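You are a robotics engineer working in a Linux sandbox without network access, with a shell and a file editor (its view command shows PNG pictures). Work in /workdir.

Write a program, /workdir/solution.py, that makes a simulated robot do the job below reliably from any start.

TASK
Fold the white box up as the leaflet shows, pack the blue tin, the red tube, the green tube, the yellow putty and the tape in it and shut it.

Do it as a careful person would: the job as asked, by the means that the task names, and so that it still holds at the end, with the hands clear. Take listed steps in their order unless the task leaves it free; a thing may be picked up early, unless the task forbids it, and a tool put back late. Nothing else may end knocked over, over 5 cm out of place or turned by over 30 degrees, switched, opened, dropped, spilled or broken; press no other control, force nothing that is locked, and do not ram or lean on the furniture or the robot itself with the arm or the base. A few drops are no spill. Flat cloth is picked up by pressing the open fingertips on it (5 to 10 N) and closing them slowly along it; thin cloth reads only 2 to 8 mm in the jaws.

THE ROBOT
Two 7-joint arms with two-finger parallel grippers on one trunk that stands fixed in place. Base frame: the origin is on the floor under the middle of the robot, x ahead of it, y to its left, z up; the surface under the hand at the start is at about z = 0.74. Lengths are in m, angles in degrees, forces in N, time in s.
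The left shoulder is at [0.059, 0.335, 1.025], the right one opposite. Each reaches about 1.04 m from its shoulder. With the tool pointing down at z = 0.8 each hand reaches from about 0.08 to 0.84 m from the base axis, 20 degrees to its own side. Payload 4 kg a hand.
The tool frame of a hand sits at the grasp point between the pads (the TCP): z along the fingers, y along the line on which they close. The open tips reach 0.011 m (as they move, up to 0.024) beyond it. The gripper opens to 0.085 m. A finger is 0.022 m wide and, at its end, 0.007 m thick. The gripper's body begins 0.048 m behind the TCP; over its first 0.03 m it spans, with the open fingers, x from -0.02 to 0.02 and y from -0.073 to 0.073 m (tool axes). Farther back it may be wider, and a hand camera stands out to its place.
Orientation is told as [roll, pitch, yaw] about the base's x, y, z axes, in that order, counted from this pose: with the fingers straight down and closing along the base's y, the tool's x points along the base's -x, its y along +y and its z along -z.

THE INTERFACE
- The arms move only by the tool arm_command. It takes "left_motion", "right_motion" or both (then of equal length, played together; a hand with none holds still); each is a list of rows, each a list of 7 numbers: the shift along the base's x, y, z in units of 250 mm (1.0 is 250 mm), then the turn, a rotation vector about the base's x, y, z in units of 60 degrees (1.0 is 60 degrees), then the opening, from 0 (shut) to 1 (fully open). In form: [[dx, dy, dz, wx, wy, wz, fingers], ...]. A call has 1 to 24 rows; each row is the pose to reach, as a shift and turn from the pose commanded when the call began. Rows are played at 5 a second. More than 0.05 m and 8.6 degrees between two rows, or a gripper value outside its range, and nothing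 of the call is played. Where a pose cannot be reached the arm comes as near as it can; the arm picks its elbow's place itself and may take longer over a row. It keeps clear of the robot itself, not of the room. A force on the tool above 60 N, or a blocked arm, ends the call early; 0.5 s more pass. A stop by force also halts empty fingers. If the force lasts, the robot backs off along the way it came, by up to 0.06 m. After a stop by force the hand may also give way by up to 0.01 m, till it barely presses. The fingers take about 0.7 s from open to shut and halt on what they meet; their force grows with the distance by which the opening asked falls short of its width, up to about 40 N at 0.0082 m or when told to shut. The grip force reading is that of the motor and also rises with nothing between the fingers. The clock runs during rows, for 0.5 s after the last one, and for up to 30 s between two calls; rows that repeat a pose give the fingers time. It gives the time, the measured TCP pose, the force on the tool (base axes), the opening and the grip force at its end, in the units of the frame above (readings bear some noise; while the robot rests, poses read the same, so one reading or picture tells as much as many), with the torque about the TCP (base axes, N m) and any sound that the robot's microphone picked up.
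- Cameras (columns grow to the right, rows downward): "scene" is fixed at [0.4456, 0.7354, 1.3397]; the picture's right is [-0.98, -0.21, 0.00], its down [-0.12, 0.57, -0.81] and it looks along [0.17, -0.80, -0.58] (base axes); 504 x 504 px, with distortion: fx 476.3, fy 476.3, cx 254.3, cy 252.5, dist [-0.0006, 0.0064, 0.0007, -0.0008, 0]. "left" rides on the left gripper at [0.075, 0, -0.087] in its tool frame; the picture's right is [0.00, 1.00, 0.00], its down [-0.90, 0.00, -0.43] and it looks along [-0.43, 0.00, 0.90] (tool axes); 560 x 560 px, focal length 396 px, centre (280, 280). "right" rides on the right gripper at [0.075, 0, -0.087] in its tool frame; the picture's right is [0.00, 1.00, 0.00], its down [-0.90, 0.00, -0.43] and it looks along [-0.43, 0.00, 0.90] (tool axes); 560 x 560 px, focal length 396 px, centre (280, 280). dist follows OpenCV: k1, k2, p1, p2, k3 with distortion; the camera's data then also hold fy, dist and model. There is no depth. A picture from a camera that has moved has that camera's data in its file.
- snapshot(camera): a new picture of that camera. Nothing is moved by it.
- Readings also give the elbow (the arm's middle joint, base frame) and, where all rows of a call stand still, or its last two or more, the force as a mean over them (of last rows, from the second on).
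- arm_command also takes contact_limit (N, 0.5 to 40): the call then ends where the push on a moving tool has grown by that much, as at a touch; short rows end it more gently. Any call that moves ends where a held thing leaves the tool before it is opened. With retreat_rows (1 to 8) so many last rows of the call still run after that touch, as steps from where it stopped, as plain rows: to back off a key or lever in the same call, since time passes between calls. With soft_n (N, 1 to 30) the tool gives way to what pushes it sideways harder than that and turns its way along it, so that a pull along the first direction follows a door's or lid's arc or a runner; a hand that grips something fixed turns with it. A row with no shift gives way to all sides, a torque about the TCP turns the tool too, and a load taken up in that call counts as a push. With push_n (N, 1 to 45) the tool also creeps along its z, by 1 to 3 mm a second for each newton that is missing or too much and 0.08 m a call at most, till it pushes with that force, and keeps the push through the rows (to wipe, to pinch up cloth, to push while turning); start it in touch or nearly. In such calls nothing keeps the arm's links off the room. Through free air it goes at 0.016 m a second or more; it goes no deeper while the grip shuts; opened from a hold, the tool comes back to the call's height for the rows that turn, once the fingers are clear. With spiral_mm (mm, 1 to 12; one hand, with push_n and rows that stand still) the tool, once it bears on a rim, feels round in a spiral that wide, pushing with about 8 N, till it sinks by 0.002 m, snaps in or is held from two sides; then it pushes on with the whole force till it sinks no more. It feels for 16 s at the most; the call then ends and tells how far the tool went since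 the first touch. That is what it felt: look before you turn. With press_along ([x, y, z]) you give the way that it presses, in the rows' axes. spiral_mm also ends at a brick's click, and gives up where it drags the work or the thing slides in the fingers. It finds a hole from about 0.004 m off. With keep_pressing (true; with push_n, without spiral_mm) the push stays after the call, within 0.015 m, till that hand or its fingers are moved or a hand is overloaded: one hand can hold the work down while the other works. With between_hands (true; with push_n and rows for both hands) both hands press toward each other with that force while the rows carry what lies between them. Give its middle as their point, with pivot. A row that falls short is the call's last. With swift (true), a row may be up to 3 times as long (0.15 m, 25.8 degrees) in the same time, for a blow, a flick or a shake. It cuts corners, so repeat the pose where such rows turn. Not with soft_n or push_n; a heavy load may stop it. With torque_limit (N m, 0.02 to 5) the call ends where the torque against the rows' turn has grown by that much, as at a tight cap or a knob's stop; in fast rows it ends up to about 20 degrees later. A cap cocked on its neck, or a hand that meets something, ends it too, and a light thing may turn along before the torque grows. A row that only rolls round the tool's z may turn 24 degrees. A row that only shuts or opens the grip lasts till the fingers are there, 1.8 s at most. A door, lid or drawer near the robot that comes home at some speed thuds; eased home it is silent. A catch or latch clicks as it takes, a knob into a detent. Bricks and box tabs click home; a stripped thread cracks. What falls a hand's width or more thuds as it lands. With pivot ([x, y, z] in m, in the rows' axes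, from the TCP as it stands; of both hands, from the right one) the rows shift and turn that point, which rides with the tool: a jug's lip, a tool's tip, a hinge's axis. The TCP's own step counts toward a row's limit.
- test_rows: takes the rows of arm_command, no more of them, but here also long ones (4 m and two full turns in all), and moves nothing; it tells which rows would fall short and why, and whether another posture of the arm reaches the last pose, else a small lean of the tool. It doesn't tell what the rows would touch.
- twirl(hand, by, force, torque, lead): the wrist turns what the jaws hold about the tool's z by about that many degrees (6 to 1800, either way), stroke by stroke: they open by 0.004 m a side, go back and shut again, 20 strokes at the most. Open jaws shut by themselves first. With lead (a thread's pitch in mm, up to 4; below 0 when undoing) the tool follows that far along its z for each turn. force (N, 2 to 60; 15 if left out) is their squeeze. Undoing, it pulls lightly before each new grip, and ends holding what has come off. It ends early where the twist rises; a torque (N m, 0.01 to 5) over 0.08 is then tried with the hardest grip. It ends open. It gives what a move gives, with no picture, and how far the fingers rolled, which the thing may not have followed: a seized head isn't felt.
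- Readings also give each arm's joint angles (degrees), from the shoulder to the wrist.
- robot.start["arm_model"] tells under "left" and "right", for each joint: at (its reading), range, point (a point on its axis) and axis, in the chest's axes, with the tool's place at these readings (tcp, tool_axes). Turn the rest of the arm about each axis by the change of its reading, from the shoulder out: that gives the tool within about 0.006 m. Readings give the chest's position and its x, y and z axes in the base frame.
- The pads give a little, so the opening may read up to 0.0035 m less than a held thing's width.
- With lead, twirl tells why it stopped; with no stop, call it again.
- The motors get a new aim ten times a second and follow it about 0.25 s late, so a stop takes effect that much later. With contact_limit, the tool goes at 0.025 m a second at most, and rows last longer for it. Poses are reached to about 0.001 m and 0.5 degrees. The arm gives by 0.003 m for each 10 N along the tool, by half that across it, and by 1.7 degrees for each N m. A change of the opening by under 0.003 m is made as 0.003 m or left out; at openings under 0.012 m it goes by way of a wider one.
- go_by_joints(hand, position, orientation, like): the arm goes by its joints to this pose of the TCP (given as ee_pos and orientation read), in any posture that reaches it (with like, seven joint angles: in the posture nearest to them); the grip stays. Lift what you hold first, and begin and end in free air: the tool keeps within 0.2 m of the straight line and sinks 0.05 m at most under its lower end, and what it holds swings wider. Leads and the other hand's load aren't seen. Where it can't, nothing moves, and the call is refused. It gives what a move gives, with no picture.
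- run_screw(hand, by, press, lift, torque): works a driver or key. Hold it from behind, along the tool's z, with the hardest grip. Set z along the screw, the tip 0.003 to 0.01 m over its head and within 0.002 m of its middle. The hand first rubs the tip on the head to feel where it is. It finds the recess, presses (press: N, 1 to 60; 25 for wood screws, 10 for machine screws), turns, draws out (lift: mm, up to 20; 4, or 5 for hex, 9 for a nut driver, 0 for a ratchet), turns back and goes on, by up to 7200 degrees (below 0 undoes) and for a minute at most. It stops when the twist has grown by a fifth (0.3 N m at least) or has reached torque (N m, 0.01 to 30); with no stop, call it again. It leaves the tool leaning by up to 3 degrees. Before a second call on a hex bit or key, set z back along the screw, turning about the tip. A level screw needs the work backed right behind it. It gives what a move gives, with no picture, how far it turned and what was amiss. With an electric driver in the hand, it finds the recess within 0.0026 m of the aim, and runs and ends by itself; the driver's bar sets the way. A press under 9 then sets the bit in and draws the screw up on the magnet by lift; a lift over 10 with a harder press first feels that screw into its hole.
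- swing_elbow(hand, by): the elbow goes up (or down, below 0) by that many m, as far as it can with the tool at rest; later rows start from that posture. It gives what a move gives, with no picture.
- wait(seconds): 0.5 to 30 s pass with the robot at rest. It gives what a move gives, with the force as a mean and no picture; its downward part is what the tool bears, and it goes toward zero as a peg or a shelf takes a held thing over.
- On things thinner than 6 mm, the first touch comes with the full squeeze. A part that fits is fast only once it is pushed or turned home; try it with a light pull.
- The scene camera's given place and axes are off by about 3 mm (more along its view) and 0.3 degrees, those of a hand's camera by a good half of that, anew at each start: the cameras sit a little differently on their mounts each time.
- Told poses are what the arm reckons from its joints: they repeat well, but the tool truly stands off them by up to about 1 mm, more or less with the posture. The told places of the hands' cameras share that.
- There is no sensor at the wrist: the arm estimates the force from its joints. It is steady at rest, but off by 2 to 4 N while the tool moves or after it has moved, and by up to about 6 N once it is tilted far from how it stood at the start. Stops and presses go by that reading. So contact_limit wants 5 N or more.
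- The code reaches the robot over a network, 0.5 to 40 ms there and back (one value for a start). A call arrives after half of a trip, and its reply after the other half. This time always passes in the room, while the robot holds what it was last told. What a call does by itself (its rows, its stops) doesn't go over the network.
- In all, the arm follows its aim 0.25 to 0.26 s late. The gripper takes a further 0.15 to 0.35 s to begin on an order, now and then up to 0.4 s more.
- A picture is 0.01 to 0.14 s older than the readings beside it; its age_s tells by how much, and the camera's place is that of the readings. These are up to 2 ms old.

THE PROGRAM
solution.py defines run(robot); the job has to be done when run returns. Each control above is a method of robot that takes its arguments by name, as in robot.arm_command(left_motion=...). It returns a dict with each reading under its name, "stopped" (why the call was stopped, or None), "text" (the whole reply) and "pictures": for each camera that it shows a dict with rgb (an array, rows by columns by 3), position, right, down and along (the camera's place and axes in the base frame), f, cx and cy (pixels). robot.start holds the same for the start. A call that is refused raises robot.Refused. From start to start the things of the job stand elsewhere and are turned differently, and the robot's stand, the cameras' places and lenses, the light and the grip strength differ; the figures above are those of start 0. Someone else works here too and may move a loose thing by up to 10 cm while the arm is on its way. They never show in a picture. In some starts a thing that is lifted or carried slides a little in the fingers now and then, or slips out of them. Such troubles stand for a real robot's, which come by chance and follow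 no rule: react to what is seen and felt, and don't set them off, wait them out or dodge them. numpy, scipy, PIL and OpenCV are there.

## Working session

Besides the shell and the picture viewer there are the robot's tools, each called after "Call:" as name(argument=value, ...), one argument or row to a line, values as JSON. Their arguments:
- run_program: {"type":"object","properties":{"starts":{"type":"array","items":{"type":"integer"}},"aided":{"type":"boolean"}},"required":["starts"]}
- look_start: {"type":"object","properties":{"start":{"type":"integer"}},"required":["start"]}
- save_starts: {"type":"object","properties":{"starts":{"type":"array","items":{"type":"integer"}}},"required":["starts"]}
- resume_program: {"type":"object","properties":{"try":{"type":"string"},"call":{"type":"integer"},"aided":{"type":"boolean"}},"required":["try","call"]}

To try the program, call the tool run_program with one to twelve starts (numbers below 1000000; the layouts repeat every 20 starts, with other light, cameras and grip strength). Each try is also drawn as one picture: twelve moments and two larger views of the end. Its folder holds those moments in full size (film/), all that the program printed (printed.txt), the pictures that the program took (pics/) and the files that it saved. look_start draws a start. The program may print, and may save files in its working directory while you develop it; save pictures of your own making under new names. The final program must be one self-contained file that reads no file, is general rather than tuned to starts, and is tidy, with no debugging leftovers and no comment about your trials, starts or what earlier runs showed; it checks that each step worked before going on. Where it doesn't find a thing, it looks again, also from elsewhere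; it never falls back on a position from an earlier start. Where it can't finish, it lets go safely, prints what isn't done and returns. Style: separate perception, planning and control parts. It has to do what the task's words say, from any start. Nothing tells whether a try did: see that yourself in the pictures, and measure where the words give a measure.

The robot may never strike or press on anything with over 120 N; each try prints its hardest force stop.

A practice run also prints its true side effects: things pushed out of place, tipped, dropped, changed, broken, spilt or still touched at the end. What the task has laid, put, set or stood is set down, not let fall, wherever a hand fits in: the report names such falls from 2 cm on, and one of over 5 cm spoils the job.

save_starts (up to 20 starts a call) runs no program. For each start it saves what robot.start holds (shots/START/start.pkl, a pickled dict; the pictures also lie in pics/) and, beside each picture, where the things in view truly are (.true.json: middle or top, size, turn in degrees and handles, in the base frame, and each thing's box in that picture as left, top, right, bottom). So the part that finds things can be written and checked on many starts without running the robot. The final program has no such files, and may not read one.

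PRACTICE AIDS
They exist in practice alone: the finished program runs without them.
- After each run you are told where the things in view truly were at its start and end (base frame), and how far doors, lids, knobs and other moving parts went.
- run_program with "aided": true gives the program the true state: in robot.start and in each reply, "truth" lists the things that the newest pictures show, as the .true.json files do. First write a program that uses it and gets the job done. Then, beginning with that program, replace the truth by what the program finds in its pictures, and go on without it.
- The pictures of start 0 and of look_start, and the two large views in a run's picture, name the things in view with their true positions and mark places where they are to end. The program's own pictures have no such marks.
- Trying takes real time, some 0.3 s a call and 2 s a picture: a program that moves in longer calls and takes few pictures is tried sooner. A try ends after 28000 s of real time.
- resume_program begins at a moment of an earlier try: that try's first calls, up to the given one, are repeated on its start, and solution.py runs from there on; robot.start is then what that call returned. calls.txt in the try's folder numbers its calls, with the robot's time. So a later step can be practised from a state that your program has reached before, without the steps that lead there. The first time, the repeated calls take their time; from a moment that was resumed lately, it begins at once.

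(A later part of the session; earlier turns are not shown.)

```bash
cd /workdir && cat src/20_perception.py src/40_control.py
```

```text
# ======================================================================================
# Perception
# ======================================================================================

MAP_ORIGIN = np.array([100.0, -760.0])
MAP_SIZE = np.array([880.0, 1520.0])
CARD_YELLOW = -0.18
MOUNT_SPREAD = np.array([2.0, 2.0, 2.0, 0.2, 0.2, 0.2])


def colour_channels(rgb):
    """Yellowness, redness and lightness, as logarithms so that shade cancels out of the first two."""
    red, green, blue = np.moveaxis(np.log(rgb + 6), -1, 0)
    return np.dstack([(red + green) / 2 - blue, red - green, (red + green + blue) / 3])


def table_colour(picture):
    """The table's colour to this camera: that of the yellower of the large bright areas."""
    colours = colour_channels(cv2.blur(picture['rgb'].astype(np.float32), (5, 5))).reshape(-1, 3)
    colours = colours[colours[:, 2] > np.percentile(colours[:, 2], 90) - 0.7]
    return np.median(colours[np.abs(colours[:, 0] - np.percentile(colours[:, 0], 80)) < 0.06], axis=0)


class View:
    """A picture from a hand with open jaws, and its camera's place in the working frame."""

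    def __init__(self, picture, flip, table, camera):
        self.camera = camera
        self.position = np.array(picture['position']) * flip * 1000 - UP * TABLE_Z
        self.axes = np.array([picture[name] for name in ('right', 'down', 'along')]) * flip
        self.lens = np.array([[picture['f'], 0, picture['cx'] - 0.5], [0, picture['f'], picture['cy'] - 0.5], [0, 0, 1]])
        rgb = cv2.GaussianBlur(picture['rgb'].astype(np.float32), (0, 0), 0.9)
        self.colour = (colour_channels(rgb) - table).astype(np.float32)
        warm = rgb[..., :2].mean(axis=2) + 6
        self.white = ((rgb[..., 2] + 6 - warm * np.exp(-table[0])) / np.exp(table[2])).astype(np.float32)
        row, column = np.indices(rgb.shape[:2])
        x, y = (column - picture['cx']) / picture['f'], (row - picture['cy']) / picture['f']
        fingers = (y > 0.11) & (np.abs(x) > 0.31 + 0.5 * np.maximum(y - 0.32, 0)) | (y > 0.6)
        self.clear = (~fingers).astype(np.float32)

    def remounted(self, error):
        """The view with the camera shifted (mm) and turned (degrees) in its own axes."""
        view = copy.copy(self)
        view.position = self.position + error[:3] @ self.axes
        view.axes = cv2.Rodrigues(np.radians(error[3:]))[0] @ self.axes
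        return view

    def mirrored(self):
        view = copy.copy(self)
        view.position, view.axes = self.position * [1, -1, 1], self.axes * [1, -1, 1]
        return view

    def pixels(self, points):
        rays = (points - self.position) @ (self.lens @ self.axes).T
        return rays[..., :2] / rays[..., 2:]

    def shadow(self, points):
        """The places on the table that the points hide."""
        return self.position[:2] + (points - self.position)[:, :2] * (
            self.position[2] / (self.position[2] - points[:, 2:]))

    def from_above(self, cell):
        """Maps of the table's plane (columns along x, rows along y): colour, and what was in sight."""
        plane = np.array([[cell, 0, 0], [0, cell, 0], [*MAP_ORIGIN, 0] - self.position]).T
        size = tuple(int(n) for n in MAP_SIZE / cell)
        colour, clear = (cv2.warpPerspective(image, self.lens @ self.axes @ plane, size,
                                             flags=cv2.WARP_INVERSE_MAP | cv2.INTER_LINEAR)
                         for image in (self.colour, self.clear))
        return *np.moveaxis(colour, -1, 0), clear > 0.99


def sample(image, pixels):
    pixels = pixels.astype(np.float32)
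    flat = pixels.reshape(len(pixels), -1, 2)
    return cv2.remap(image, flat[..., 0], flat[..., 1], cv2.INTER_LINEAR).reshape(pixels.shape[:-1])


def drawn(polygons, shape):
    """A mask of the polygons."""
    mask = np.zeros(shape, np.uint8)
    for polygon in polygons:
        cv2.fillPoly(mask, [np.round(np.asarray(polygon) * 16).astype(np.int32)], 1, shift=4)
    return mask


def distances(mask):
    return cv2.distanceTransform((mask == 0).astype(np.uint8), cv2.DIST_L2, 5)


def grown(mask, radius):
    return distances(mask) <= radius


def mapped(polygons):
    """A map of polygons on the table."""
    return drawn([polygon - MAP_ORIGIN for polygon in polygons], MAP_SIZE[::-1].astype(int))


# ---- the table

def bare_table(view, cell):
    yellow, red, light, seen = view.from_above(cell)
    return seen & (np.abs(yellow) < 0.09) & (np.abs(red) < 0.06) & (light > -0.65)


def table_edge(views):
    """The x at which the dark floor gives way to the table, or None."""
    votes = 0
    for view in views:
        _, _, light, seen = view.from_above(1)
        floor, table = seen & (light < -0.65), bare_table(view, 1)
        votes = votes + (floor[:, :-8] & table[:, 8:]).sum(axis=0)
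    if votes.max() < 80:
        return None
    peak = np.argmax(votes)
    around = np.arange(max(peak - 10, 0), peak + 11)
    return MAP_ORIGIN[0] + 4 + np.average(around, weights=votes[around])


def taken_ground(views, box, things):
    """A map of all that is not known to be table, leaving out the box and the things."""
    free = np.any([bare_table(view, 1) for view in views], axis=0)
    free |= grown(mapped(box.footprint()), 8) | grown(mapped([thing.footprint() for thing in things]), 16)
    return cv2.morphologyEx((~free).astype(np.uint8), cv2.MORPH_OPEN, np.ones((7, 7)))


# ---- the box

def rough_box(views, box, yaws):
    """The place and yaw at which the box's outline best covers what is white."""
    cell, half = 4, 85
    whites = []
    for view in views:
        yellow, _, light, seen = view.from_above(cell)
        card = np.clip(2 * yellow / CARD_YELLOW - 1, -1, 1)
        whites.append(np.where(light > -0.65, card, -1) * seen.astype(np.float32))
    best = (-np.inf, box)
    for yaw in yaws:
        turned, score = Box(box.x, box.y, yaw, box.folds), 0
        for view, white in zip(views, whites):
            inside = drawn([(view.shadow(turned.outline(name)) - [box.x, box.y]) / cell + half for name in PANELS],
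                           (2 * half + 1, 2 * half + 1))
            pattern = 2 * inside.astype(np.float32) - grown(inside, 6)
            score = score + cv2.filter2D(white, -1, pattern, borderType=cv2.BORDER_CONSTANT)
        _, top, _, where = cv2.minMaxLoc(score)
        if top > best[0]:
            best = (top, Box(*MAP_ORIGIN + cell * np.array(where), yaw, box.folds))
    return best[1]


def _rim_points():
    """For each panel, points along its outline (u, v, 0), the outline's direction and the way out."""
    rims = {}
    for name, panel in PANELS.items():
        corners = np.array([(*corner, 0.0) for corner in panel.outline])
        rows = []
        for a, b in zip(corners, np.roll(corners, -1, axis=0)):
            along = unit(b - a)
            out = np.cross(along, UP) * np.sign(np.cross(along, UP) @ (a - corners.mean(axis=0)))
            count = int(np.linalg.norm(b - a) / 6)
            rows += [(a + (b - a) * k / count, along, out) for k in range(1, count)]
        rims[name] = np.array(rows)
    return rims


RIMS = _rim_points()


def rim(box, view, names=PANELS):
    """The rim points of the panels, on the face that is turned to the camera, with their directions."""
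    parts = []
    for name in names:
        rotation, shift = box.frame(name)
        part = RIMS[name] @ rotation.T
        part[:, 0] += shift + rotation[:, 2] * np.sign((view.position - shift) @ rotation[:, 2]) * CARD / 2
        parts.append(part)
    return np.moveaxis(np.concatenate(parts), 1, 0)


def rim_pixels(box, view, names=PANELS):
    """The rim points in the picture, with the directions along the rim and out of the panel."""
    points, along, out = rim(box, view, names)
    pixels = view.pixels(points)
    along = view.pixels(points + along) - pixels
    along /= np.linalg.norm(along, axis=1, keepdims=True)
    across = along[:, ::-1] * [1, -1]
    return pixels, along, across * np.sign(np.sum(across * (view.pixels(points + out) - pixels), axis=1))[:, None]


def outline_matches(box, view, reach):
    """Rim points on the box's silhouette, and where within reach the white really ends."""
    pixels, along, out = rim_pixels(box, view)
    covered = drawn([view.pixels(box.outline(name)) for name in PANELS], view.white.shape).astype(np.float32)
    probe = pixels[:, None] + out[:, None] * np.array([-4.0, 3.5, 7.0, -reach - 3.0, reach + 3.0])[:, None]
    cover = sample(covered, probe)
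    chosen = np.flatnonzero((cover[:, 0] > 0.5) & (cover[:, 1:3].max(axis=1) < 0.5)
                            & (sample(view.clear, probe).min(axis=1) > 0.99))
    if not len(chosen):
        return chosen, np.zeros((0, 2)), np.zeros((0, 2)), np.zeros(0, bool)
    offsets = np.arange(-reach - 2, reach + 2.25, 0.25)
    lines = pixels[chosen, None] + out[chosen, None] * offsets[:, None]
    profile = np.mean([sample(view.white, lines + along[chosen, None] * side) for side in range(-3, 4)], axis=0)
    fall = profile[:, :-16] - profile[:, 16:]
    peak = fall.max(axis=1, keepdims=True)
    near = (np.abs(offsets[8:-8] - offsets[8:-8][fall.argmax(axis=1), None]) < 3) * np.maximum(fall - 0.6 * peak, 1e-9)
    offset = (near * offsets[8:-8]).sum(axis=1) / near.sum(axis=1)
    return chosen, pixels[chosen] + out[chosen] * offset[:, None], out[chosen], peak[:, 0] > 0.04


def fit_box(views, box, loose=(), cameras=()):
    """Fits the box's place, its loose folds and the mounts of the named cameras to the silhouettes.

    Gives the box, the mounts' errors and the share of the silhouette that was found in its place.
    """
    start = np.array([box.x, box.y, box.yaw, *(box.folds[name] for name in loose), *np.zeros(6 * len(cameras))])
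    spread = np.array([1e3] * 3 + [5.0] * len(loose) + list(MOUNT_SPREAD) * len(cameras))

    def unpacked(values):
        errors = dict(zip(cameras, values[3 + len(loose):].reshape(-1, 6)))
        return (Box(*values[:3], box.folds | dict(zip(loose, values[3:]))), errors,
                [view.remounted(errors[view.camera]) if errors else view for view in views])

    def misses(values, matches):
        trial, _, seen = unpacked(values)
        return np.concatenate([np.sum((view.pixels(rim(trial, view)[0][chosen]) - ends) * out, axis=1)[found]
                               for view, (chosen, ends, out, found) in zip(seen, matches)])

    values = start
    for reach in (10, 5, 3):
        trial, _, seen = unpacked(values)
        matches = [outline_matches(trial, view, reach) for view in seen]
        values = least_squares(lambda v: np.r_[misses(v, matches), (v - start) / spread], values, loss='cauchy',
                               f_scale=reach / 3, x_scale='jac', max_nfev=8).x
    share = np.sum(np.abs(misses(values, matches)) < 2) / max(sum(len(match[0]) for match in matches), 100)
    return *unpacked(values)[:2], share


# ---- the things

DIRECTIONS = np.array([heading(angle) for angle in range(0, 360, 10)]).T


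def blobs(view, kind):
    """Of each whole patch of the thing's colour and of about its size, its reach in all directions."""
    yellow, red, light, seen = view.from_above(1)
    match = seen & (light > -2.0) & (yellow > kind.yellow[0]) & (yellow < kind.yellow[1])
    match &= (red > kind.red[0]) & (red < kind.red[1])
    match = cv2.morphologyEx(match.astype(np.uint8), cv2.MORPH_OPEN, np.ones((3, 3)))
    count, labels = cv2.connectedComponents(grown(match, 9).astype(np.uint8))
    hidden = grown(~seen, 3)
    rows, columns = np.nonzero(match)
    for label in range(1, count):
        own = labels[rows, columns] == label
        if own.sum() > 200 and not hidden[rows[own], columns[own]].any():
            yield ((np.c_[columns[own], rows[own]] + MAP_ORIGIN) @ DIRECTIONS).max(axis=0) + 0.5


def find_thing(views, name, z=0.0):
    """The thing, resting at height z, that best explains a patch of its colour, or None."""
    best = (None, 1.4)
    for view in views:
        for reach in blobs(view, THINGS[name]):
            def misses(values):
                thing = Thing(name, *values, z)
                excess = (view.shadow(thing.placed(thing.kind.shape)) @ DIRECTIONS).max(axis=0) - reach
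                return excess - np.clip(excess.mean(), -0.5, 1.5)

            middle = np.array([*DIRECTIONS @ reach * 2 / len(reach), 0.0])
            middle = view.position + (middle - view.position) * (1 - (z + 10) / view.position[2])
            yaws = sorted(range(0, 360, 20), key=lambda yaw: np.std(np.add(*misses([*middle[:2], yaw]).reshape(2, -1))))
            for yaw in yaws[:4]:
                fit = least_squares(misses, [*middle[:2], yaw], max_nfev=12)
                misfit = np.sqrt(np.mean(fit.fun ** 2))
                if misfit < best[1]:
                    best = (Thing(name, *fit.x, z), misfit)
    return best[0]


# ======================================================================================
# Control
# ======================================================================================

FAST, STEADY, SLOW = 40.0, 12.0, 5.0
ARM_STIFFNESS = 2.7


class Trouble(Exception):
    """A step did not work."""


class Arms:
    """Moves the hands.  With mirror set, left and right are swapped for all callers."""

    def __init__(self, robot):
        self.robot = robot
        self.reply = robot.start
        self.flip = np.ones(3)
        self.heard = ''
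        self.carrying = None
        self.aim = {hand: self.measured(hand) for hand in HANDS}

    def mirror(self):
        self.flip = self.flip * [1, -1, 1]
        self.aim = {hand: Pose(p.x, -p.y, p.z, -p.yaw, p.lean_x, -p.lean_y, p.opening)
                    for hand, p in zip(HANDS, (self.aim['right'], self.aim['left']))}

    def real(self, hand):
        return hand if self.flip[1] > 0 else HANDS[1 - HANDS.index(hand)]

    def _reading(self, hand, name):
        return np.array(self.reply[f'{self.real(hand)}_{name}'])

    def force(self, hand):
        return self._reading(hand, 'contact_force') * self.flip

    def width(self, hand):
        return float(self._reading(hand, 'width')) * 1000

    def measured(self, hand):
        spin = Rotation.from_euler('xyz', self._reading(hand, 'orientation'), degrees=True).as_matrix()
        spin = spin * np.outer(self.flip, self.flip)
        back = spin[:, 2]
        lean = back[:2] / max(np.hypot(*back[:2]), 1e-9) * np.degrees(np.arccos(min(back[2], 1.0)))
        level = Rotation.from_rotvec([lean[1], -lean[0], 0.0], degrees=True).as_matrix() @ spin
        middle = 125 if hand == 'left' else -125
        yaw = middle + wrapped(np.degrees(np.arctan2(level[1, 0], level[0, 0])) - middle)
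        tip = self._reading(hand, 'ee_pos') * self.flip * 1000 - UP * TABLE_Z - back * TIP_REACH
        return Pose(*tip, yaw, *lean, min(self.width(hand), FULL_OPENING))

    def _row(self, hand, pose):
        start = self.aim[hand]
        shift = pose.tip - start.tip - (pose.axes - start.axes)[:, 2] * TIP_REACH
        spin = Rotation.from_matrix(pose.axes @ start.axes.T).as_rotvec(degrees=True)
        return [float(value) for value in (*shift * self.flip / 250, *spin * self.flip * self.flip[1] / 60,
                                           np.clip(pose.opening / FULL_OPENING, 0, 1))]

    def _rows(self, paths, speed):
        """Cuts the hands' paths into rows that are played together."""
        rows, now = [], dict(self.aim)
        for k in range(max(map(len, paths.values()))):
            goal = {hand: path[min(k, len(path) - 1)] for hand, path in paths.items()}
            steps = {hand: np.subtract(goal[hand], now[hand]) for hand in goal}
            count = max(max(np.linalg.norm(s[:3]) / speed, np.linalg.norm(s[3:6]) / min(8.0, speed / 2), 1)
                        for s in steps.values())
            count = int(np.ceil(count - 1e-6))
            rows += [{hand: Pose(*(now[hand] + steps[hand] * i / count)) for hand in goal}
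                     for i in range(1, count + 1)]
            now.update(goal)
        return rows

    def move(self, speed=FAST, **paths):
        """Takes the named hands through their poses, at so many mm a row."""
        paths = {hand: [path] if isinstance(path, Pose) else path for hand, path in paths.items()}
        rows = self._rows(paths, speed)
        while rows:
            count = int(np.ceil(len(rows) / np.ceil(len(rows) / 24)))
            resting = dict(self.aim)
            halted = self._play(rows[:count])
            if halted is None:
                rows = rows[count:]
            else:
                rest = [resting | row for row in rows[halted:]]
                rows = self._rows({hand: [row[hand] for row in rest] for hand in HANDS}, speed)

    def feel(self, hand, pose, limit):
        """Moves a hand gently to the pose, or as far as it can before it pushes with that force."""
        self._play(self._rows({hand: [pose]}, SLOW), contact_limit=limit)
        return np.linalg.norm(self.aim[hand].tip - pose.tip)

    def _play(self, rows, **options):
        """One call.  Gives the row to go on from if card merely slid off the fingers."""
        motions = {self.real(hand) + '_motion': [self._row(hand, row[hand]) for row in rows]
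                   for hand in rows[0]}
        self.reply = self.robot.arm_command(**motions, **options)
        self.heard += self.reply['text']
        self.aim.update(rows[-1])
        why = self.reply['stopped']
        if why or 'out of reach' in self.reply['text']:
            for hand in HANDS if why else rows[0]:
                self.aim[hand] = self.measured(hand).opened(self.aim[hand].opening)
            row = re.search(r'row (\d+).*held thing left', why or '')
            if row and not self.carrying:
                return min(int(row.group(1)), len(rows)) - 1
            if row or not (why and options):
                raise Trouble(why or 'a pose is out of reach')
        return None

    def jaws(self, hand, opening):
        self.move(**{hand: [self.aim[hand].opened(opening)] * 3})

    def raise_elbow(self, hand):
        self.reply = self.robot.swing_elbow(hand=self.real(hand), by=0.15)

    def wait(self, seconds):
        self.reply = self.robot.wait(seconds=seconds)

    def press(self, hand, pose, force, surface=CARD):
        """Sets the fingertips on the surface under the pose and pushes with about that force."""
        touch = pose.raised(surface - finger_points(pose)[:, 2].min())
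        self.move(STEADY, **{hand: touch.shifted(UP * 4)})
        free = self.force(hand)[2]
        self.move(3.0, **{hand: touch.shifted(-UP * force / ARM_STIFFNESS)})
        missing = force - (self.force(hand)[2] - free)
        if abs(missing) > 0.25 * force:
            self.move(3.0, **{hand: self.aim[hand].shifted(-UP * np.clip(missing / ARM_STIFFNESS, -5, 5))})


class Eyes:
    """Takes pictures with the hand cameras, whose colours and mounts it gets to know."""

    def __init__(self, arms):
        self.arms = arms
        self.table = {}
        self.mounts = {camera: np.zeros(6) for camera in HANDS}

    def view(self, hand):
        camera = self.arms.real(hand)
        picture = self.arms.robot.snapshot(camera=camera)['pictures'][camera]
        if camera not in self.table:
            self.table[camera] = table_colour(picture)
        return View(picture, self.arms.flip, self.table[camera], camera).remounted(self.mounts[camera])

    def views(self):
        self.arms.wait(0.5)
        return [self.view(hand) for hand in HANDS]
```

```bash
cd /workdir && cat src/30_planning.py; ls dev; cat dev/build.sh dev/e0.py dev/e4.py dev/mk.py dev/logs.sh
```

```text
# ======================================================================================
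# Planning
# ======================================================================================

def fold_path(box, name, place, hand, depth, first, last, floor=1.5, end=None, scoop=False):
    """Poses in which the fingers push a panel round its crease, from one angle to another.

    place is a point (u, v) on the crease, and end the outermost panel that goes along.  The
    fingers' leading corner runs depth inside the free edge; while that edge is low they
    rise from the floor with it.  With scoop, the pad of the outer finger does the pushing.
    """
    panel = PANELS[name]
    rotation, _ = box.frame(panel.parent)
    hinge, outward, onward = box.point(*place, panel.parent), rotation @ [*panel.outward, 0.0], rotation @ UP
    plane = np.array([outward, onward])
    edge = max((box.outline(end or name) - hinge) @ plane.T, key=np.linalg.norm)
    length = np.linalg.norm(edge)
    points = finger_points(hand)
    if scoop:
        points = points[points @ hand.axes[:, 1] * (hand.axes[:, 1] @ outward) > 0]
    tips = points[points @ hand.axes[:, 2] > -tip_setback(hand.opening) - 0.1]
    lying = onward[2] > 0.5
    corner = (tips[np.argmin(tips @ outward)] if lying else tips.mean(axis=0)) @ plane.T @ plane
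    poses = []
    for angle in steps(first, last, 350 / length):
        cos, sin = heading(angle)
        along, ahead = outward * cos + onward * sin, onward * cos - outward * sin
        on_panel = (points - corner) @ along <= depth - 2
        lead = ((points - corner) @ ahead)[on_panel].max() + CARD / 2
        tip = hinge + along * (length - depth) - ahead * lead - corner
        risen = 0.7 * max(length * sin - edge[1], 0.0) if lying and floor > 0 and angle < 60 else 0.0
        low = floor + risen - tip[2] - points[:, 2].min()
        poses.append(hand.at(tip + hand.axes[:, 2] * max(low, 0.0) / hand.axes[2, 2]))
    return poses


def outside(box, name, pose, margin=6.0):
    """The pose moved away from the panel, so that the fingers can sink past its edge."""
    panel = PANELS[name]
    rotation, _ = box.frame(panel.parent)
    away = rotation @ [*panel.outward, 0.0]
    if name.endswith('ear'):
        away = -rotation @ UP
    away = unit(away * [1, 1, 0])
    overlap = (box.outline(name) @ away).max() - ((finger_points(pose) + pose.tip) @ away).min()
    return pose.shifted(away * max(overlap + margin, 0.0))


def tip_path(box, name, grip, hand, angles):
    """Poses in which a leaning finger lifts the near side's edge (at v = grip) round a flap's crease."""
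    panel = PANELS[name]
    hinge = box.point(*panel.hinge)
    axis = np.cross(UP, box.way(*panel.outward))
    edge = box.point(130.0, grip)
    poses = []
    for angle in angles:
        tilt = turn(axis, angle)
        touch = hinge + tilt @ (edge - hinge)
        inward = hand.axes[:, 0] * -np.sign(hand.axes[:, 0] @ box.way(1, 0))
        poses.append(hand.at(touch - inward * 11.0 + hand.axes[:, 2] * 20.0))
    return poses


def pad_at(pose, side, point):
    """The pose moved so that the pad's tip of the finger on that side is at the point."""
    across = pose.axes[:, 1] * np.sign(pose.axes[:, 1] @ side)
    return pose.at(point - across * pose.opening / 2 + pose.axes[:, 2] * tip_setback(pose.opening))


def inner_wall_point(box, front, bend, depth, u=0.0):
    """A point on the inner wall's outer face, with the front wall up and the rest bent over."""
    top = np.interp(bend, (20, 45, 95, 155, 180), (2, 10, 18, 20, 50))
    box = box.folded({'front wall': front, 'wall top': top, 'inner wall': bend - top})
    return box.point(u, -178 + depth, 'inner wall') - box.frame('inner wall')[0] @ UP * CARD / 2


def roll_path(box, stations, depth):
    """The outer finger rolls the front wall's top over.  Stations: front, bend, lean, opening."""
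    return [pad_at(box.pose(0, 0, 0, 180, (0, lean), opening), box.way(0, -1),
                   inner_wall_point(box, front, bend, depth))
            for front, bend, lean, opening in between(stations)]


def tuck_path(box, stations, depth):
    """The outer finger backs the front wall while the other one presses the inner wall down."""
    poses = []
    for front, bend, lean in between(stations):
        pose = box.pose(0, 0, 0, 180, (-22, lean))
        point = inner_wall_point(box, front, bend, depth, -42)
        inward = pose.axes[:, 1] * np.sign(pose.axes[:, 1] @ box.way(0, 1))
        wall = [box.folded({'front wall': front}).point(-42, v, 'front wall') for v in (-95, -124)]
        opening = max((point - spot) @ inward for spot in wall) + CARD / 2
        poses.append(pad_at(pose.opened(opening), inward, point))
    return poses


def against(box, name, u, v, hand):
    """The hand's pose with its fingers against the panel's outer face, their tips over (u, v)."""
    rotation, _ = box.frame(name)
    along, inward = rotation @ [*PANELS[name].outward, 0.0], rotation @ UP
    spot = box.point(u, v, name)
    points = finger_points(hand)
    on_panel = points @ along <= ((box.outline(name) - spot) @ along).max()
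    return hand.at(spot - inward * ((points[on_panel] @ inward).max() + CARD / 2))


def behind_lid(box, back, lid, reach, lean):
    """The shut fingers against the lid's outer face, so far from its hinge."""
    hand = box.pose(0, 0, 0, -180, (0, lean))
    return against(box.folded({'back wall': back, 'lid': lid}), 'lid', 0, 124.3 + reach, hand)


def astride_hinge(box, lid, opening=62.0):
    """The open hand with one pad behind the back wall and the other fingertip on the lid."""
    slope = heading(90 - lid)
    drop = 13.0
    reach = np.sqrt(opening ** 2 - (drop * slope[0]) ** 2) - drop * slope[1]
    lean = np.degrees(np.arctan2(drop + reach * slope[1], reach * slope[0]))
    behind = box.folded({'back wall': 90}).point(0, 124.3 - drop + CARD / 2, 'back wall') + box.way(0, CARD / 2)
    return pad_at(box.pose(0, 0, 0, -180, (0, lean), opening), box.way(0, 1), behind)


def on_flap(box, lid, flap, reach):
    """The shut fingers with their leading edge on the flap's outer face."""
    box = box.folded({'back wall': 90, 'lid': lid, 'flap': flap})
    hand = box.pose(0, 0, 0, 270, (0, -22))
    leading = hand.axes[:, 0] * np.sign(hand.axes[:, 0] @ box.way(0, 1)) * 11.0
    return hand.at(box.point(0, 266.6 + reach, 'flap') - box.frame('flap')[0] @ UP * CARD / 2 - leading)


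def rest_angle(top):
    """Where a crease comes to rest after it was held at the top angle."""
    return 0.62 * min(top, 146) - 5


def between(stations, size=8.0):
    """The rows of a table with rows put in between, so that no value jumps by more than size."""
    rows = [np.array(stations[0], float)]
    for station in stations[1:]:
        count = int(np.ceil(np.abs(station - rows[-1]).max() / size))
        rows += list(np.linspace(rows[-1], station, count + 1)[1:])
    return rows


def steps(first, last, size=8.0):
    return np.linspace(first, last, int(np.ceil(abs(last - first) / size)) + 1)


# ---- reach

def stretch(hand, pose):
    """The distance from the shoulder to the wrist."""
    return np.linalg.norm(pose.tip - pose.axes[:, 2] * WRIST_BACK - [59, 335 * SIDE[hand], 285])


def in_reach(hand, pose):
    return 270 < stretch(hand, pose) < 712 and abs(pose.yaw - 130 * SIDE[hand]) <= 135


def reaching(hand, pose):
    """The pose, leaning toward the shoulder as far as it must to be in reach."""
    toward = unit([59 - pose.x, 335 * SIDE[hand] - pose.y]) * 2
    for _ in range(25):
        if stretch(hand, pose) > 700:
            pose = pose._replace(lean_x=pose.lean_x + toward[0], lean_y=pose.lean_y + toward[1])
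    return pose


# ---- sliding the blank

CORNERS = {'left': (-89, -146), 'right': (-80.5, 278)}
DRAG_SPOTS = {'left': (-10, -100), 'right': (-10, 225)}


def on_the_way(box, goal, share):
    return Box(box.x + share * (goal.x - box.x), box.y + share * (goal.y - box.y),
               box.yaw + share * wrapped(goal.yaw - box.yaw), box.folds)


def plan_slide(box, goal):
    """The next stage on the blank's way, and for each hand the height of what it bears on and its path.

    A hand pushes in a corner of the far edge if its end of the blank is to come nearer.  Else it
    drags that end by friction, and then the blank lags behind the finger.
    """
    shifts = {hand: goal.point(*spot) - box.point(*spot) for hand, spot in DRAG_SPOTS.items()}
    inward, along = on_the_way(box, goal, 0.5).frame()[0].T[:2]
    dragging = [hand for hand, shift in shifts.items() if shift @ inward < 0.4 * abs(shift @ along) - 3]
    stage = on_the_way(box, goal, min([1.0] + [100 / np.linalg.norm(shifts[hand]) for hand in dragging]))
    plan = {}
    for hand in HANDS:
        u, v = DRAG_SPOTS[hand] if hand in dragging else CORNERS[hand]
        shift = stage.point(u, v) - box.point(u, v)
        slip = 0.4 * shift + 6 * unit(shift) if hand in dragging else box.way(5, 0)
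        first = -slip / 2 if hand in dragging else -slip
        path = [on_the_way(box, stage, share).pose(u, v, 0, AWAY[hand]).shifted(first + share * slip)
                for share in np.linspace(0, 1, 7)]
        lean = max((reaching(hand, pose)[4:6] for pose in path), key=np.linalg.norm)
        plan[hand] = CARD if hand in dragging else 0.0, [Pose(*pose[:4], *lean) for pose in path]
    return stage, plan


# ---- picking and placing

SLOTS = {'blue tin': (18, -35), 'red tube': (22, 17), 'green tube': (22, 55), 'yellow putty': (-49, 39), 'tape': (-47, -21)}


class Grip(NamedTuple):
    """How a hand holds a thing: its turn against the thing, and its lean in the thing's frame."""
    hand: str
    turn: float
    lean: tuple = (0, 0)

    def width(self, thing):
        if 'tube' in thing.name:
            return 21.0
        return thing.kind.length if self.turn % 180 == 90 else thing.kind.width

    def pose(self, thing, gap=0.0):
        """The hand at the thing, with so much gap on either side of it."""
        width, middle = self.width(thing), 130 * SIDE[self.hand]
        x, y, _ = thing.placed(np.array([16.0 if 'tube' in thing.name else 0.0, 0, 0]))
        lean = turn(UP, thing.yaw)[:2, :2] @ self.lean
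        pose = Pose(x, y, 0, middle + wrapped(thing.yaw + self.turn - middle), *lean, width)
        low = finger_points(pose.opened(width - 3))[:, 2].min()
        return pose.raised(thing.z + 4 - low).opened(min(width + 2 * gap, FULL_OPENING))


class Carry(NamedTuple):
    """A way to take a thing to its goal; gap is the room between each open jaw and the thing."""
    thing: Thing
    goal: Thing
    grip: Grip
    gap: float


def grips(thing, turns, leaning):
    """For each hand and turn, the most upright grip that reaches the thing."""
    leans = [(along, across) for along in (0, 9, -9, 18, -18, 28, -28) for across in (0, 7, -7)] if leaning else [(0, 0)]
    for hand in HANDS:
        for spin in turns:
            options = (Grip(hand, spin, tuple(turn(UP, spin)[:2, :2] @ lean)) for lean in leans)
            yield from islice((grip for grip in options if in_reach(hand, grip.pose(thing).shifted(UP * 30))), 1)


def box_points(box):
    return np.vstack([RIMS[name][:, 0] @ box.frame(name)[0].T + box.frame(name)[1] for name in PANELS])


def room_for(pose, room, box):
    """Whether the fingers keep off whatever lies around, and the hand off the box."""
    fingers = finger_points(pose) + pose.tip
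    return (sample(room, fingers[fingers[:, 2] < 26, :2] - MAP_ORIGIN).min() > 2
            and cdist(hand_points(pose), box_points(box)).min() > 10)


def plan_carry(thing, goals, turns, leaning, room, box, suits=lambda hand, pose: True):
    """A way to the first of the goals that can be reached with the hand in a pose that suits, or None."""
    ways_round = [thing._replace(yaw=yaw) for yaw in (0, 30, -30, 60, -60, 90)] if thing.name == 'tape' else [thing]
    options = []
    for start in ways_round:
        for grip in grips(start, turns, leaning):
            options += [(start, grip, gap) for gap in (12, 8, 5) if room_for(grip.pose(start, gap), room, box)][:1]
    options.sort(key=lambda option: (np.hypot(*option[1].lean) // 4, option[2] < 8, -SIDE[option[1].hand] * thing.y,
                                     abs(option[1].pose(option[0]).yaw - 160 * SIDE[option[1].hand])))
    for goal in goals if options else ():
        for start, grip, gap in options:
            if in_reach(grip.hand, grip.pose(goal).shifted(UP * 60)) and suits(grip.hand, grip.pose(goal)):
                return Carry(start, goal, grip, gap)
    return None


def plan_packing(thing, room, box):
    """A way to the thing's place in the box, or None.  The tubes' caps point away from the robot."""
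    x, y, _ = box.point(*SLOTS[thing.name])
    goals = [Thing(thing.name, x, y, box.yaw - spin, CARD) for spin in ((180,) if 'tube' in thing.name else (180, 0))]
    turns = (90, 270) if thing.name == 'blue tin' else (0, 180)
    return plan_carry(thing, goals, turns, False, room, box,
                      lambda hand, pose: 75 < pose.yaw * SIDE[hand] < 195)


def carry_path(carry, box):
    """Poses that take the thing low over the table, round behind the raised lid, and over the box's walls."""
    start, end = carry.grip.pose(carry.thing), carry.grip.pose(carry.goal)
    corners = [start.tip, end.tip]
    first, last = box.local(start.tip), box.local(end.tip)
    if box.folds['back wall'] > 10 and first[1] > 130 > last[1]:
        u = -163 if 'tube' in carry.thing.name else -150
        corners[1:1] = [box.point(u, first[1]), box.point(u, last[1])]
    places = np.array(between([corner[:2] for corner in corners], 20))
    load = (carry.thing.underside() - start.tip) @ start.axes
    walls = box_points(box)
    poses = [Pose(*place, start.z, *rest, start.opening)
             for place, rest in zip(places, np.linspace(start[3:6], end[3:6], len(places)))]
    rises = []
    for pose in poses:
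        points = np.vstack([load @ pose.axes.T + pose.tip, finger_points(pose)[::8] + pose.tip, hand_points(pose)])
        over = cdist(points[:, :2], walls[:, :2]) < 22
        rises.append(np.max((walls[:, 2] + 9 - points[:, 2:])[over], initial=30.0))
    return [pose.shifted(UP * max(rises[max(k - 1, 0):k + 2])) for k, pose in enumerate(poses)]


def work_zone(box, flat, tray):
    """A map of the table that the box and the fingers will pass over."""
    way = [cv2.convexHull(np.vstack(on_the_way(box, flat, share).footprint()).astype(np.float32))[:, 0]
           for share in np.linspace(0, 1, 12)]
    scoops = [np.array([stand.point(u, v)[:2] for u, v in _strip(0, end, 25)]) for stand, end in ((flat, -235), (tray, 365))]
    folding = flat.footprint() + tray.footprint(['base', 'lid', 'far wing', 'flap']) + scoops
    return (grown(mapped(way), 8) | grown(mapped(folding), 32)).astype(np.uint8)


def parking_places(thing, room, zone, edge):
    """Free places for the thing within easy reach, the nearest first."""
    radius = np.hypot(thing.kind.length, thing.kind.width) / 2
    spots = np.array([(x, y) for x in np.arange(edge + 70, 780, 12) for y in np.arange(-560, 561, 12)])
    free = (sample(room, spots - MAP_ORIGIN) > radius + 16) & (np.hypot(spots[:, 0] - 59, abs(spots[:, 1]) - 335) < 670)
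    spots = sorted(spots[free], key=lambda spot: np.hypot(spot[0] - thing.x, spot[1] - thing.y))
    period = {'red tube': 360, 'green tube': 360, 'tape': None}.get(thing.name, 180)
    yaw = thing.yaw - np.clip(wrapped(thing.yaw, period), -120, 120) if period else 0.0
    places = (Thing(thing.name, x, y, yaw) for x, y in spots)
    return (place for place in places if not lies_in(place, zone, 10))


def lies_in(thing, zone, margin=0.0):
    return sample(zone, thing.underside(margin)[:, :2] - MAP_ORIGIN).any()


def lies_in_box(thing, box):
    """Whether the thing lies inside the walls, out of the way of the lid's wings and flap."""
    u, v, _ = np.array([box.local(point) for point in thing.underside()]).T
    return np.abs(u).max() < 76 and -66 < v.min() and v.max() < 78


build.sh
dry.py
drystub.py
e0.py
e1.py
e2.py
e3.py
e4.py
harness.py
kin.py
lib.py
log.sh
logs.sh
mk.py
mont.py
pt.py
stages.py
#!/bin/bash
cd /workdir; cat src/[0-5]*.py dev/harness.py $1 > solution.py; python3 -c "import ast;ast.parse(open('solution.py').read())"

def run(robot):
    job = restore(robot, STATE); verbose(job, FRONT)
    job.tuck_front()
"""python3 dev/mk.py RUN CALL experiment.py : builds solution.py that resumes with the saved state"""
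import sys, glob, pickle, zlib, base64
run = glob.glob('/workdir/runs/%s*' % sys.argv[1])[0]
st = pickle.load(open(glob.glob(run + '/**/states.pkl', recursive=True)[0], 'rb'))[int(sys.argv[2])]
src = ''.join(open(f).read() for f in sorted(glob.glob('/workdir/src/[0-5]*.py'))) + open('/workdir/dev/harness.py').read()
src += '\nimport zlib, base64\nSTATE = _pickle.loads(zlib.decompress(base64.b64decode(%r)))\n' % base64.b64encode(zlib.compress(pickle.dumps(st)))
open('/workdir/solution.py', 'w').write(src + open(sys.argv[3]).read())
print(run.split('/')[-1])
#!/bin/bash
# logs of the last run_program call; $1 = width, $2 = grep -v pattern
n=$(ls /workdir/runs | tail -1 | cut -c1-3)
for d in /workdir/runs/${n}_*; do echo "######## $(basename $d)"; cut -c1-${1:-200} $d/log.txt | grep -vE "${2:-^zzz}"; tail -3 $d/printed.txt; done
```

```bash
cd /workdir && cat dev/harness.py dev/e0.py dev/pt.py dev/mont.py; ls runs | tail -12; ls start0/pics; nproc; free -g
```

```text
# ---------------- dev harness
import time as _time
from scipy.spatial import cKDTree
from scipy.optimize import least_squares as _lsq
np.set_printoptions(precision=1, suppress=True, linewidth=200)
_log = open('log.txt', 'w')
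def print(*a, **k):
    _log.write(' '.join(str(x) for x in a) + '\n'); _log.flush()
TRUTH = {}
def _boxpts(x0, x1, y0, y1, s0, s1, d=8):
    g = np.array(np.meshgrid(*[np.linspace(a, b, int(np.ceil((b - a) / d)) + 1) for a, b in ((x0, x1), (y0, y1), (s0, s1))])).reshape(3, -1).T
    on = np.isin(g[:, 0], (x0, x1)) | np.isin(g[:, 1], (y0, y1)) | np.isin(g[:, 2], (s0, s1))
    return g[on]
def _cyl(r, s0, s1): return np.array([(r * np.cos(a), r * np.sin(a), s) for a in np.linspace(0, 6.28, 32) for s in np.arange(s0, s1, 10.)])
_BODY = np.vstack([_cyl(40, 72, 160), _cyl(46, 160, 385), _boxpts(40, 97, -25, 25, 98, 128), _boxpts(-65, 0, -30, 30, 110, 160), _boxpts(0, 85, -45, 45, 166, 215)])
def full_hand(p):
    w = p.opening; sb = tip_setback(w); pts = [_BODY]
    for s, y, x in [(6 + sb, 11.5 + w / 2, 11), (20 + sb, 11.5 + w / 2, 11), (36 + sb, 14 + w / 2, 11), (50 + sb / 2, 33 + w * .45, 14), (62, 41 + w * .37, 20), (75, 49 + w * .28, 20), (88, 56 + w * .2, 20), (100, 63 + w * .1, 20), (112, 60, 20)]:
        pts.append(np.array([(a * x, b * y, s) for a in (-1, 0, 1) for b in (-1, 1, -.8, .8)]))
    P = np.vstack(pts) * [1, 1, -1]
    return P @ p.axes.T + p.tip
def hand_gap(a, b): return cKDTree(full_hand(a)).query(full_hand(b))[0].min()
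_play0 = Arms._play
def _play(self, rows, **options):
    gaps = [hand_gap(*[r.get(h, self.aim[h]) for h in HANDS]) for r in rows]
    if min(gaps) < 14: print('   ~~ hand gap %.0f at row %d/%d' % (min(gaps), np.argmin(gaps), len(rows)), {h: np.array(p) for h, p in rows[int(np.argmin(gaps))].items()})
    try: return _play0(self, rows, **options)
    finally:
        extra = [l for l in self.reply['text'].split('\n') if not l.startswith(('clock', 'left_', 'right_', 'chest', 'left joints allow', 'right joints allow', 'truth', 'stops so far')) and 'changed by as much' not in l]
        if extra: print('   !!', ' / '.join(extra)[:400])
Arms._play = _play
CALLS = [0]; JLOG = []
import pickle as _pickle
def note(r):
    for t in r.get('truth', []) or []: TRUTH[t['name']] = t
def _tname(n, flip):
    a, b = ('right', 'left') if flip > 0 else ('left', 'right')
    n = n.replace('near', a).replace('far', b).replace(' wing', ' lid wing')
    return 'white box ' + {'flap': 'lid flap'}.get(n, n)
def true_box(arms):
    f = arms.flip; t = TRUTH['white box']
    folds = {n: TRUTH[_tname(n, f[1])]['now'] for n in PANELS if _tname(n, f[1]) in TRUTH}
    c = np.array(t['centre']) * f * 1000
    yaw = t['yaw'] if f[1] > 0 else 180 - t['yaw']
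    b = Box(c[0], c[1], yaw % 360, folds)
    if t['tilt'] < 1:
        def res(q):
            bb = Box(*q, folds); out = [q[0] - c[0], q[1] - c[1]]
            for n in folds:
                tt = TRUTH[_tname(n, f[1])]; P = PANELS[n]
                d = np.array(tt['pivot']) * f * 1000 - UP * TABLE_Z - bb.point(*P.hinge, P.parent)
                if 'ear' in n or 'wing' in n:
                    ax = np.array(tt['axis']) * f; d = d - ax * (d @ ax)
                out += list(d[:2])
            return out
        b = Box(*_lsq(res, [b.x, b.y, b.yaw], loss='soft_l1').x, folds)
    b.tilt = t['tilt']
    return b
def snap(arms, cam):
    arms.robot.snapshot(camera=cam if cam == 'scene' else arms.real(cam))
def _abbr(n): return {'front wall': 'FRONT', 'back wall': 'BACK', 'wall top': 'TOP', 'inner wall': 'INNER'}.get(n) or (''.join(w[0] for w in n.split()).upper() if ' ' in n else n.upper())
def show(arms, tag=''):
    b = true_box(arms)
    print('%-14s' % tag, ' '.join('%s%s F%s' % (h[0].upper(), b.local(arms.measured(h).tip).round(), (turn(UP, -b.yaw) @ arms.force(h)).round()) for h in HANDS).replace('. ', ' ').replace('.]', ']').replace('  ', ' ').replace('  ', ' '),
          ' '.join('%s=%.0f' % (_abbr(n), a) for n, a in b.folds.items() if abs(a) > 0.9), 'box %.1f %.1f %.1f/%g' % (b.x, b.y, b.yaw, b.tilt), 't=%.0f' % arms.reply['clock'])
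    return b
def panel_points(box, names=None, d=5.0):
    out = []
    for n in names or PANELS:
        o = np.array(PANELS[n].outline, np.float32); lo, hi = o.min(0), o.max(0)
        g = [(x, y) for x in np.linspace(lo[0], hi[0], int((hi[0] - lo[0]) / d) + 2) for y in np.linspace(lo[1], hi[1], int((hi[1] - lo[1]) / d) + 2) if cv2.pointPolygonTest(o, (float(x), float(y)), True) > -0.1]
        R, s = box.frame(n); out.append(np.array(g) @ R[:, :2].T + s)
    return np.vstack(out)
def body_gap(pose, box, names=None):
    P = full_hand(pose); P = P[(pose.tip - P) @ pose.axes[:, 2] > 42]
    return cKDTree(panel_points(box, names)).query(P)[0].min()

class Spy:
    """counts calls, notes truth"""
    def __init__(s, robot): s._r = robot; s.start = robot.start; s.Refused = robot.Refused; note(robot.start); s.npic = 0
    def __getattr__(s, n):
        f = getattr(s._r, n)
        def g(**k):
            r = f(**k); CALLS[0] += 1; note(r)
            if n == 'snapshot': s.npic += 1
            return r
        return g
LOOKS = []; STATES = {}; STEP = ['']; OPT = dict(fix=True, stop=None, verbose=False)
def true_thing(arms, n):
    t = TRUTH[n]; c = np.array(t['centre']) * arms.flip * 1000
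    return Thing(n, c[0], c[1], t.get('yaw', 0) * arms.flip[1], c[2] - TABLE_Z)
_view0 = Eyes.view
def _view(self, hand):
    v = _view0(self, hand); v.call = self.arms.robot.npic - 1; return v
Eyes.view = _view
def record(job, kind, views, **k):
    LOOKS.append(dict(kind=kind, step=STEP[0], calls=[v.call for v in views], cameras=[v.camera for v in views], flip=job.arms.flip, table=dict(job.eyes.table), mounts=dict(job.eyes.mounts), truth=copy.deepcopy(TRUTH), **k))
    _pickle.dump(LOOKS, open('looks.pkl', 'wb'))
def bx(b): return (b.x, b.y, b.yaw, dict(b.folds))
def fmt_folds(b, t): return ' '.join('%s=%.0f%s' % (_abbr(n), a, '(%.0f)' % b.folds[n] if abs(b.folds[n] - a) > 5 else '') for n, a in t.folds.items() if abs(a) > 0.9 or abs(b.folds[n]) > 5)
_look0 = Bench.look
def _look(self, *a, **k):
    before = self.box; err = None; t0 = _time.process_time()
    try: out = _look0(self, *a, **k)
    except Trouble as e: err = e
    if not TRUTH:
        if err: raise err
        print('  look', np.array(bx(self.box)[:3]), {_abbr(n): round(a) for n, a in self.box.folds.items() if a}); record(self, 'box', self.views, before=bx(before), found=bx(self.box)); return out
    t = true_box(self.arms); b = self.box; d = np.array([b.x - t.x, b.y - t.y, wrapped(b.yaw - t.yaw)])
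    record(self, 'box', self.views, before=bx(before), found=bx(b), true=bx(t))
    bad = err or np.abs(d).max() > 3
    print('  look%s true %.0f %.0f %.1f/%g err' % (' BAD %s' % err if bad else '', t.x - self.edge, t.y, t.yaw, t.tilt), d, fmt_folds(b, t), 't=%.0f' % self.arms.reply['clock'])
    if bad and OPT['fix']: self.box = Box(t.x, t.y, t.yaw, b.folds)
    elif err: raise err
    return None if err else out
Bench.look = _look
def thing_err(job, th):
    if not th: return 'None'
    if th.name not in TRUTH: return '%.0f %.0f %.0f' % th[1:4]
    t = true_thing(job.arms, th.name)
    return '%.0f %.0f %.0f z%.0f err %.1f %.1f %.0f' % (t.x, t.y, t.yaw, t.z, th.x - t.x, th.y - t.y, 0 if th.name == 'tape' else wrapped(th.yaw - t.yaw, 360 if 'tube' in th.name else 180))
_close0 = Carrying.look_closely
def _close(self, hand, pose, name):
    seen = []; v0 = self.eyes.view
    self.eyes.view = lambda h: seen.append(v0(h)) or seen[-1]
    try: th = _close0(self, hand, pose, name)
    finally: del self.eyes.view
    record(self, 'thing', seen, name=name, found=th and tuple(th), box=bx(self.box))
    print('    close', hand, name, thing_err(self, th)); return th
Carrying.look_closely = _close
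_survey0 = Bench.survey
def _survey(self):
    _survey0(self); b = self.box
    if TRUTH: t = true_box(self.arms); print('  survey flip', self.arms.flip[1], 'box', np.array(bx(t)[:3]), 'err', np.array([b.x - t.x, b.y - t.y, wrapped(b.yaw - t.yaw)]), 'edge %.1f' % self.edge)
    print('   ', ' | '.join(n[:1] + ' ' + thing_err(self, th) for n, th in self.things.items()))
Bench.survey = _survey
def save_state(job):
    STATES[CALLS[0]] = dict(flip=job.arms.flip, aim={h: tuple(p) for h, p in job.arms.aim.items()}, table=job.eyes.table, mounts=job.eyes.mounts, box=job.box and bx(job.box), edge=job.edge,
                            ground=None if job.ground is None else np.packbits(job.ground), things={n: t and tuple(t) for n, t in job.things.items()}, truth=copy.deepcopy(TRUTH))
    _pickle.dump(STATES, open('states.pkl', 'wb'))
def restore(robot, st):
    job = Job(Spy(robot)); a = job.arms; a.flip = st['flip']; a.aim = {h: Pose(*p) for h, p in st['aim'].items()}
    job.eyes.table, job.eyes.mounts, job.box, job.edge = st['table'], st['mounts'], Box(*st['box']), st['edge']
    job.ground = np.unpackbits(st['ground']).reshape(MAP_SIZE[::-1].astype(int)); job.things = {n: Thing(*t) for n, t in st['things'].items()}
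    for n, t in st['truth'].items(): TRUTH.setdefault(n, t)
    return job
class Stop(Exception): pass
def _wrap(cls, n, state=True):
    f = getattr(cls, n)
    def g(self, *a, **k):
        if n == OPT['stop']: raise Stop
        if state: print('==', n, *[x for x in a if isinstance(x, str)], 'call', CALLS[0]); STEP[0] = n; save_state(self)
        try: return f(self, *a, **k)
        except Trouble as e:
            if not getattr(e, 'told', 0): e.told = 1; print('  TROUBLE in', n, ':', str(e)[:300], 'call', CALLS[0], {h: np.array(p) for h, p in self.arms.aim.items()}); snap(self.arms, 'scene')
            raise
    setattr(cls, n, g)
for _n in 'loosen_wing loosen_far_side loosen_flap loosen_inner_wall fold_sides fold_ears roll_front tuck_front shift_tray fold_back fold_lid_flaps pack shut_lid'.split(): _wrap(Job, _n)
for _n in 'survey slide_to_edge clear_zone let_go'.split(): _wrap(Job, _n, False)
_pick0 = Carrying.pick
def _pick(self, c):
    print('    carry', c.thing.name, c.grip.hand, 'turn', c.grip.turn, 'lean', np.array(c.grip.lean), 'gap', c.gap, 'to', np.array(c.goal[1:4]), 'call', CALLS[0]); _pick0(self, c); print('    width %.1f' % self.arms.width(c.grip.hand))
Carrying.pick = _pick
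_run0 = run
def run(robot):
    t0 = _time.time()
    try: _run0(Spy(robot))
    except Stop: pass
    print('== end call', CALLS[0], 'real %.0f cpu %.0f' % (_time.time() - t0, _time.process_time()))
def verbose(job, names=None):
    """logs the truth after every move"""
    a = job.arms; m0 = a.move
    def move(*x, **k):
        m0(*x, **k); b = true_box(a)
        print('   ', ' '.join('%s%s F%s w%.0f' % (h[0].upper(), b.local(a.measured(h).tip).round(1), (turn(UP, -b.yaw) @ a.force(h)).round(), a.width(h)) for h in HANDS).replace('. ', ' ').replace('.]', ']').replace('  ', ' ').replace('  ', ' '),
              ' '.join('%s=%.0f' % (_abbr(n), v) for n, v in b.folds.items() if (n in names if names else abs(v) > 0.9)), 'box %.1f %.1f %.1f/%g' % (b.x, b.y, b.yaw, b.tilt))
    a.move = move
def rest_of(job, first):
    st = list(job.stages()); k = next(i for i, (t, s) in enumerate(st) if first in t)
    try:
        for t, s in st[k:]: job.attempt(*s)
    except Trouble as e: print('STOPPED', t, e)
    except Stop: pass
    print('== end call', CALLS[0])
FRONT = ['front wall', 'wall top', 'inner wall']

"""perception test helpers"""
import sys, glob, json, pickle, time; sys.path.insert(0, '/workdir/tmp')
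exec(''.join(open(f).read() for f in sorted(glob.glob('/workdir/src/[0-3]*.py'))))
from rect import loadpic
from truth import load
np.set_printoptions(precision=1, suppress=True, linewidth=200)
def overlay(view, pic, box, things=()):
    im = np.clip(pic['rgb'] * (150 / np.percentile(pic['rgb'], 70)), 0, 255).astype(np.uint8)[..., ::-1].copy()
    ch, ends, out, found = outline_matches(box, view, 3); px = rim_pixels(box, view)[0]
    for p in px: cv2.circle(im, tuple(np.round(p * 16).astype(int)), 8, (255, 0, 0), -1, shift=4)
    for i, e, f in zip(ch, ends, found):
        good = f and np.linalg.norm(e - px[i]) < 2
        cv2.circle(im, tuple(np.round(px[i] * 16).astype(int)), 20, (0, 200, 0) if good else (0, 0, 255), -1, shift=4)
    for t in things:
        if t: cv2.polylines(im, [cv2.convexHull(np.round(view.pixels(t.placed(t.kind.shape))).astype(np.int32))], True, (255, 255, 0))
    return im
def run_pics(run):
    d = glob.glob('/workdir/runs/%s' % run)[0]
    return d, [f[:-4] for f in sorted(glob.glob(d + '/pics/*.png'), key=lambda f: int(f.split('/')[-1].split('_')[0])) if not f.split('/')[-1].startswith('000')]
def looks(run):
    d, files = run_pics(run)
    for L in pickle.load(open(d + '/looks.pkl', 'rb')):
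        L['files'] = [files[i] for i in L['calls']]; L['run'] = d.split('/')[-1]
        yield L
def views_of(L, mounts=True):
    pics = [loadpic(f) for f in L['files']]
    return [View(p, L['flip'], L['table'][c], c).remounted(L['mounts'][c] * mounts) for p, c in zip(pics, L['cameras'])], pics
import sys, glob
from PIL import Image, ImageDraw
run=sorted(glob.glob('/workdir/runs/*'))[-1] if sys.argv[1]=='last' else glob.glob('/workdir/runs/'+sys.argv[1]+'*')[0]
pat=sys.argv[2] if len(sys.argv)>2 else ''
fs=[f for f in sorted(glob.glob(run+'/pics/*.png')) if not f.split('/')[-1].startswith('000') and pat in f.split('/')[-1]]
if len(sys.argv)>3: fs=eval('fs['+sys.argv[3]+']')
n=len(fs); c=min(n,3 if n<=9 else 4); S=int(sys.argv[4]) if len(sys.argv)>4 else (500 if c<=3 else 400)
W=Image.new('RGB',(c*S,((n+c-1)//c)*S))
for i,f in enumerate(fs):
    im=Image.open(f).resize((S,S),Image.LANCZOS).point(lambda v:int(255*(v/255)**0.75)); ImageDraw.Draw(im).text((3,3),f.split('/')[-1],fill=(255,255,0)); W.paste(im,((i%c)*S,(i//c)*S))
W.save('/workdir/tmp/m.png'); print(run,n)
033_start9
034_start20
034_start21
034_start22
035_start9
036_start9
037_start9
038_start0
038_start14
038_start2
039_start0
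040_start2
000_left.json
000_left.png
000_right.json
000_right.png
000_scene.json
000_scene.png
2
               total        used        free      shared  buff/cache   available
Mem:               3           0           3           0           0           3
Swap:              0           0           0
```

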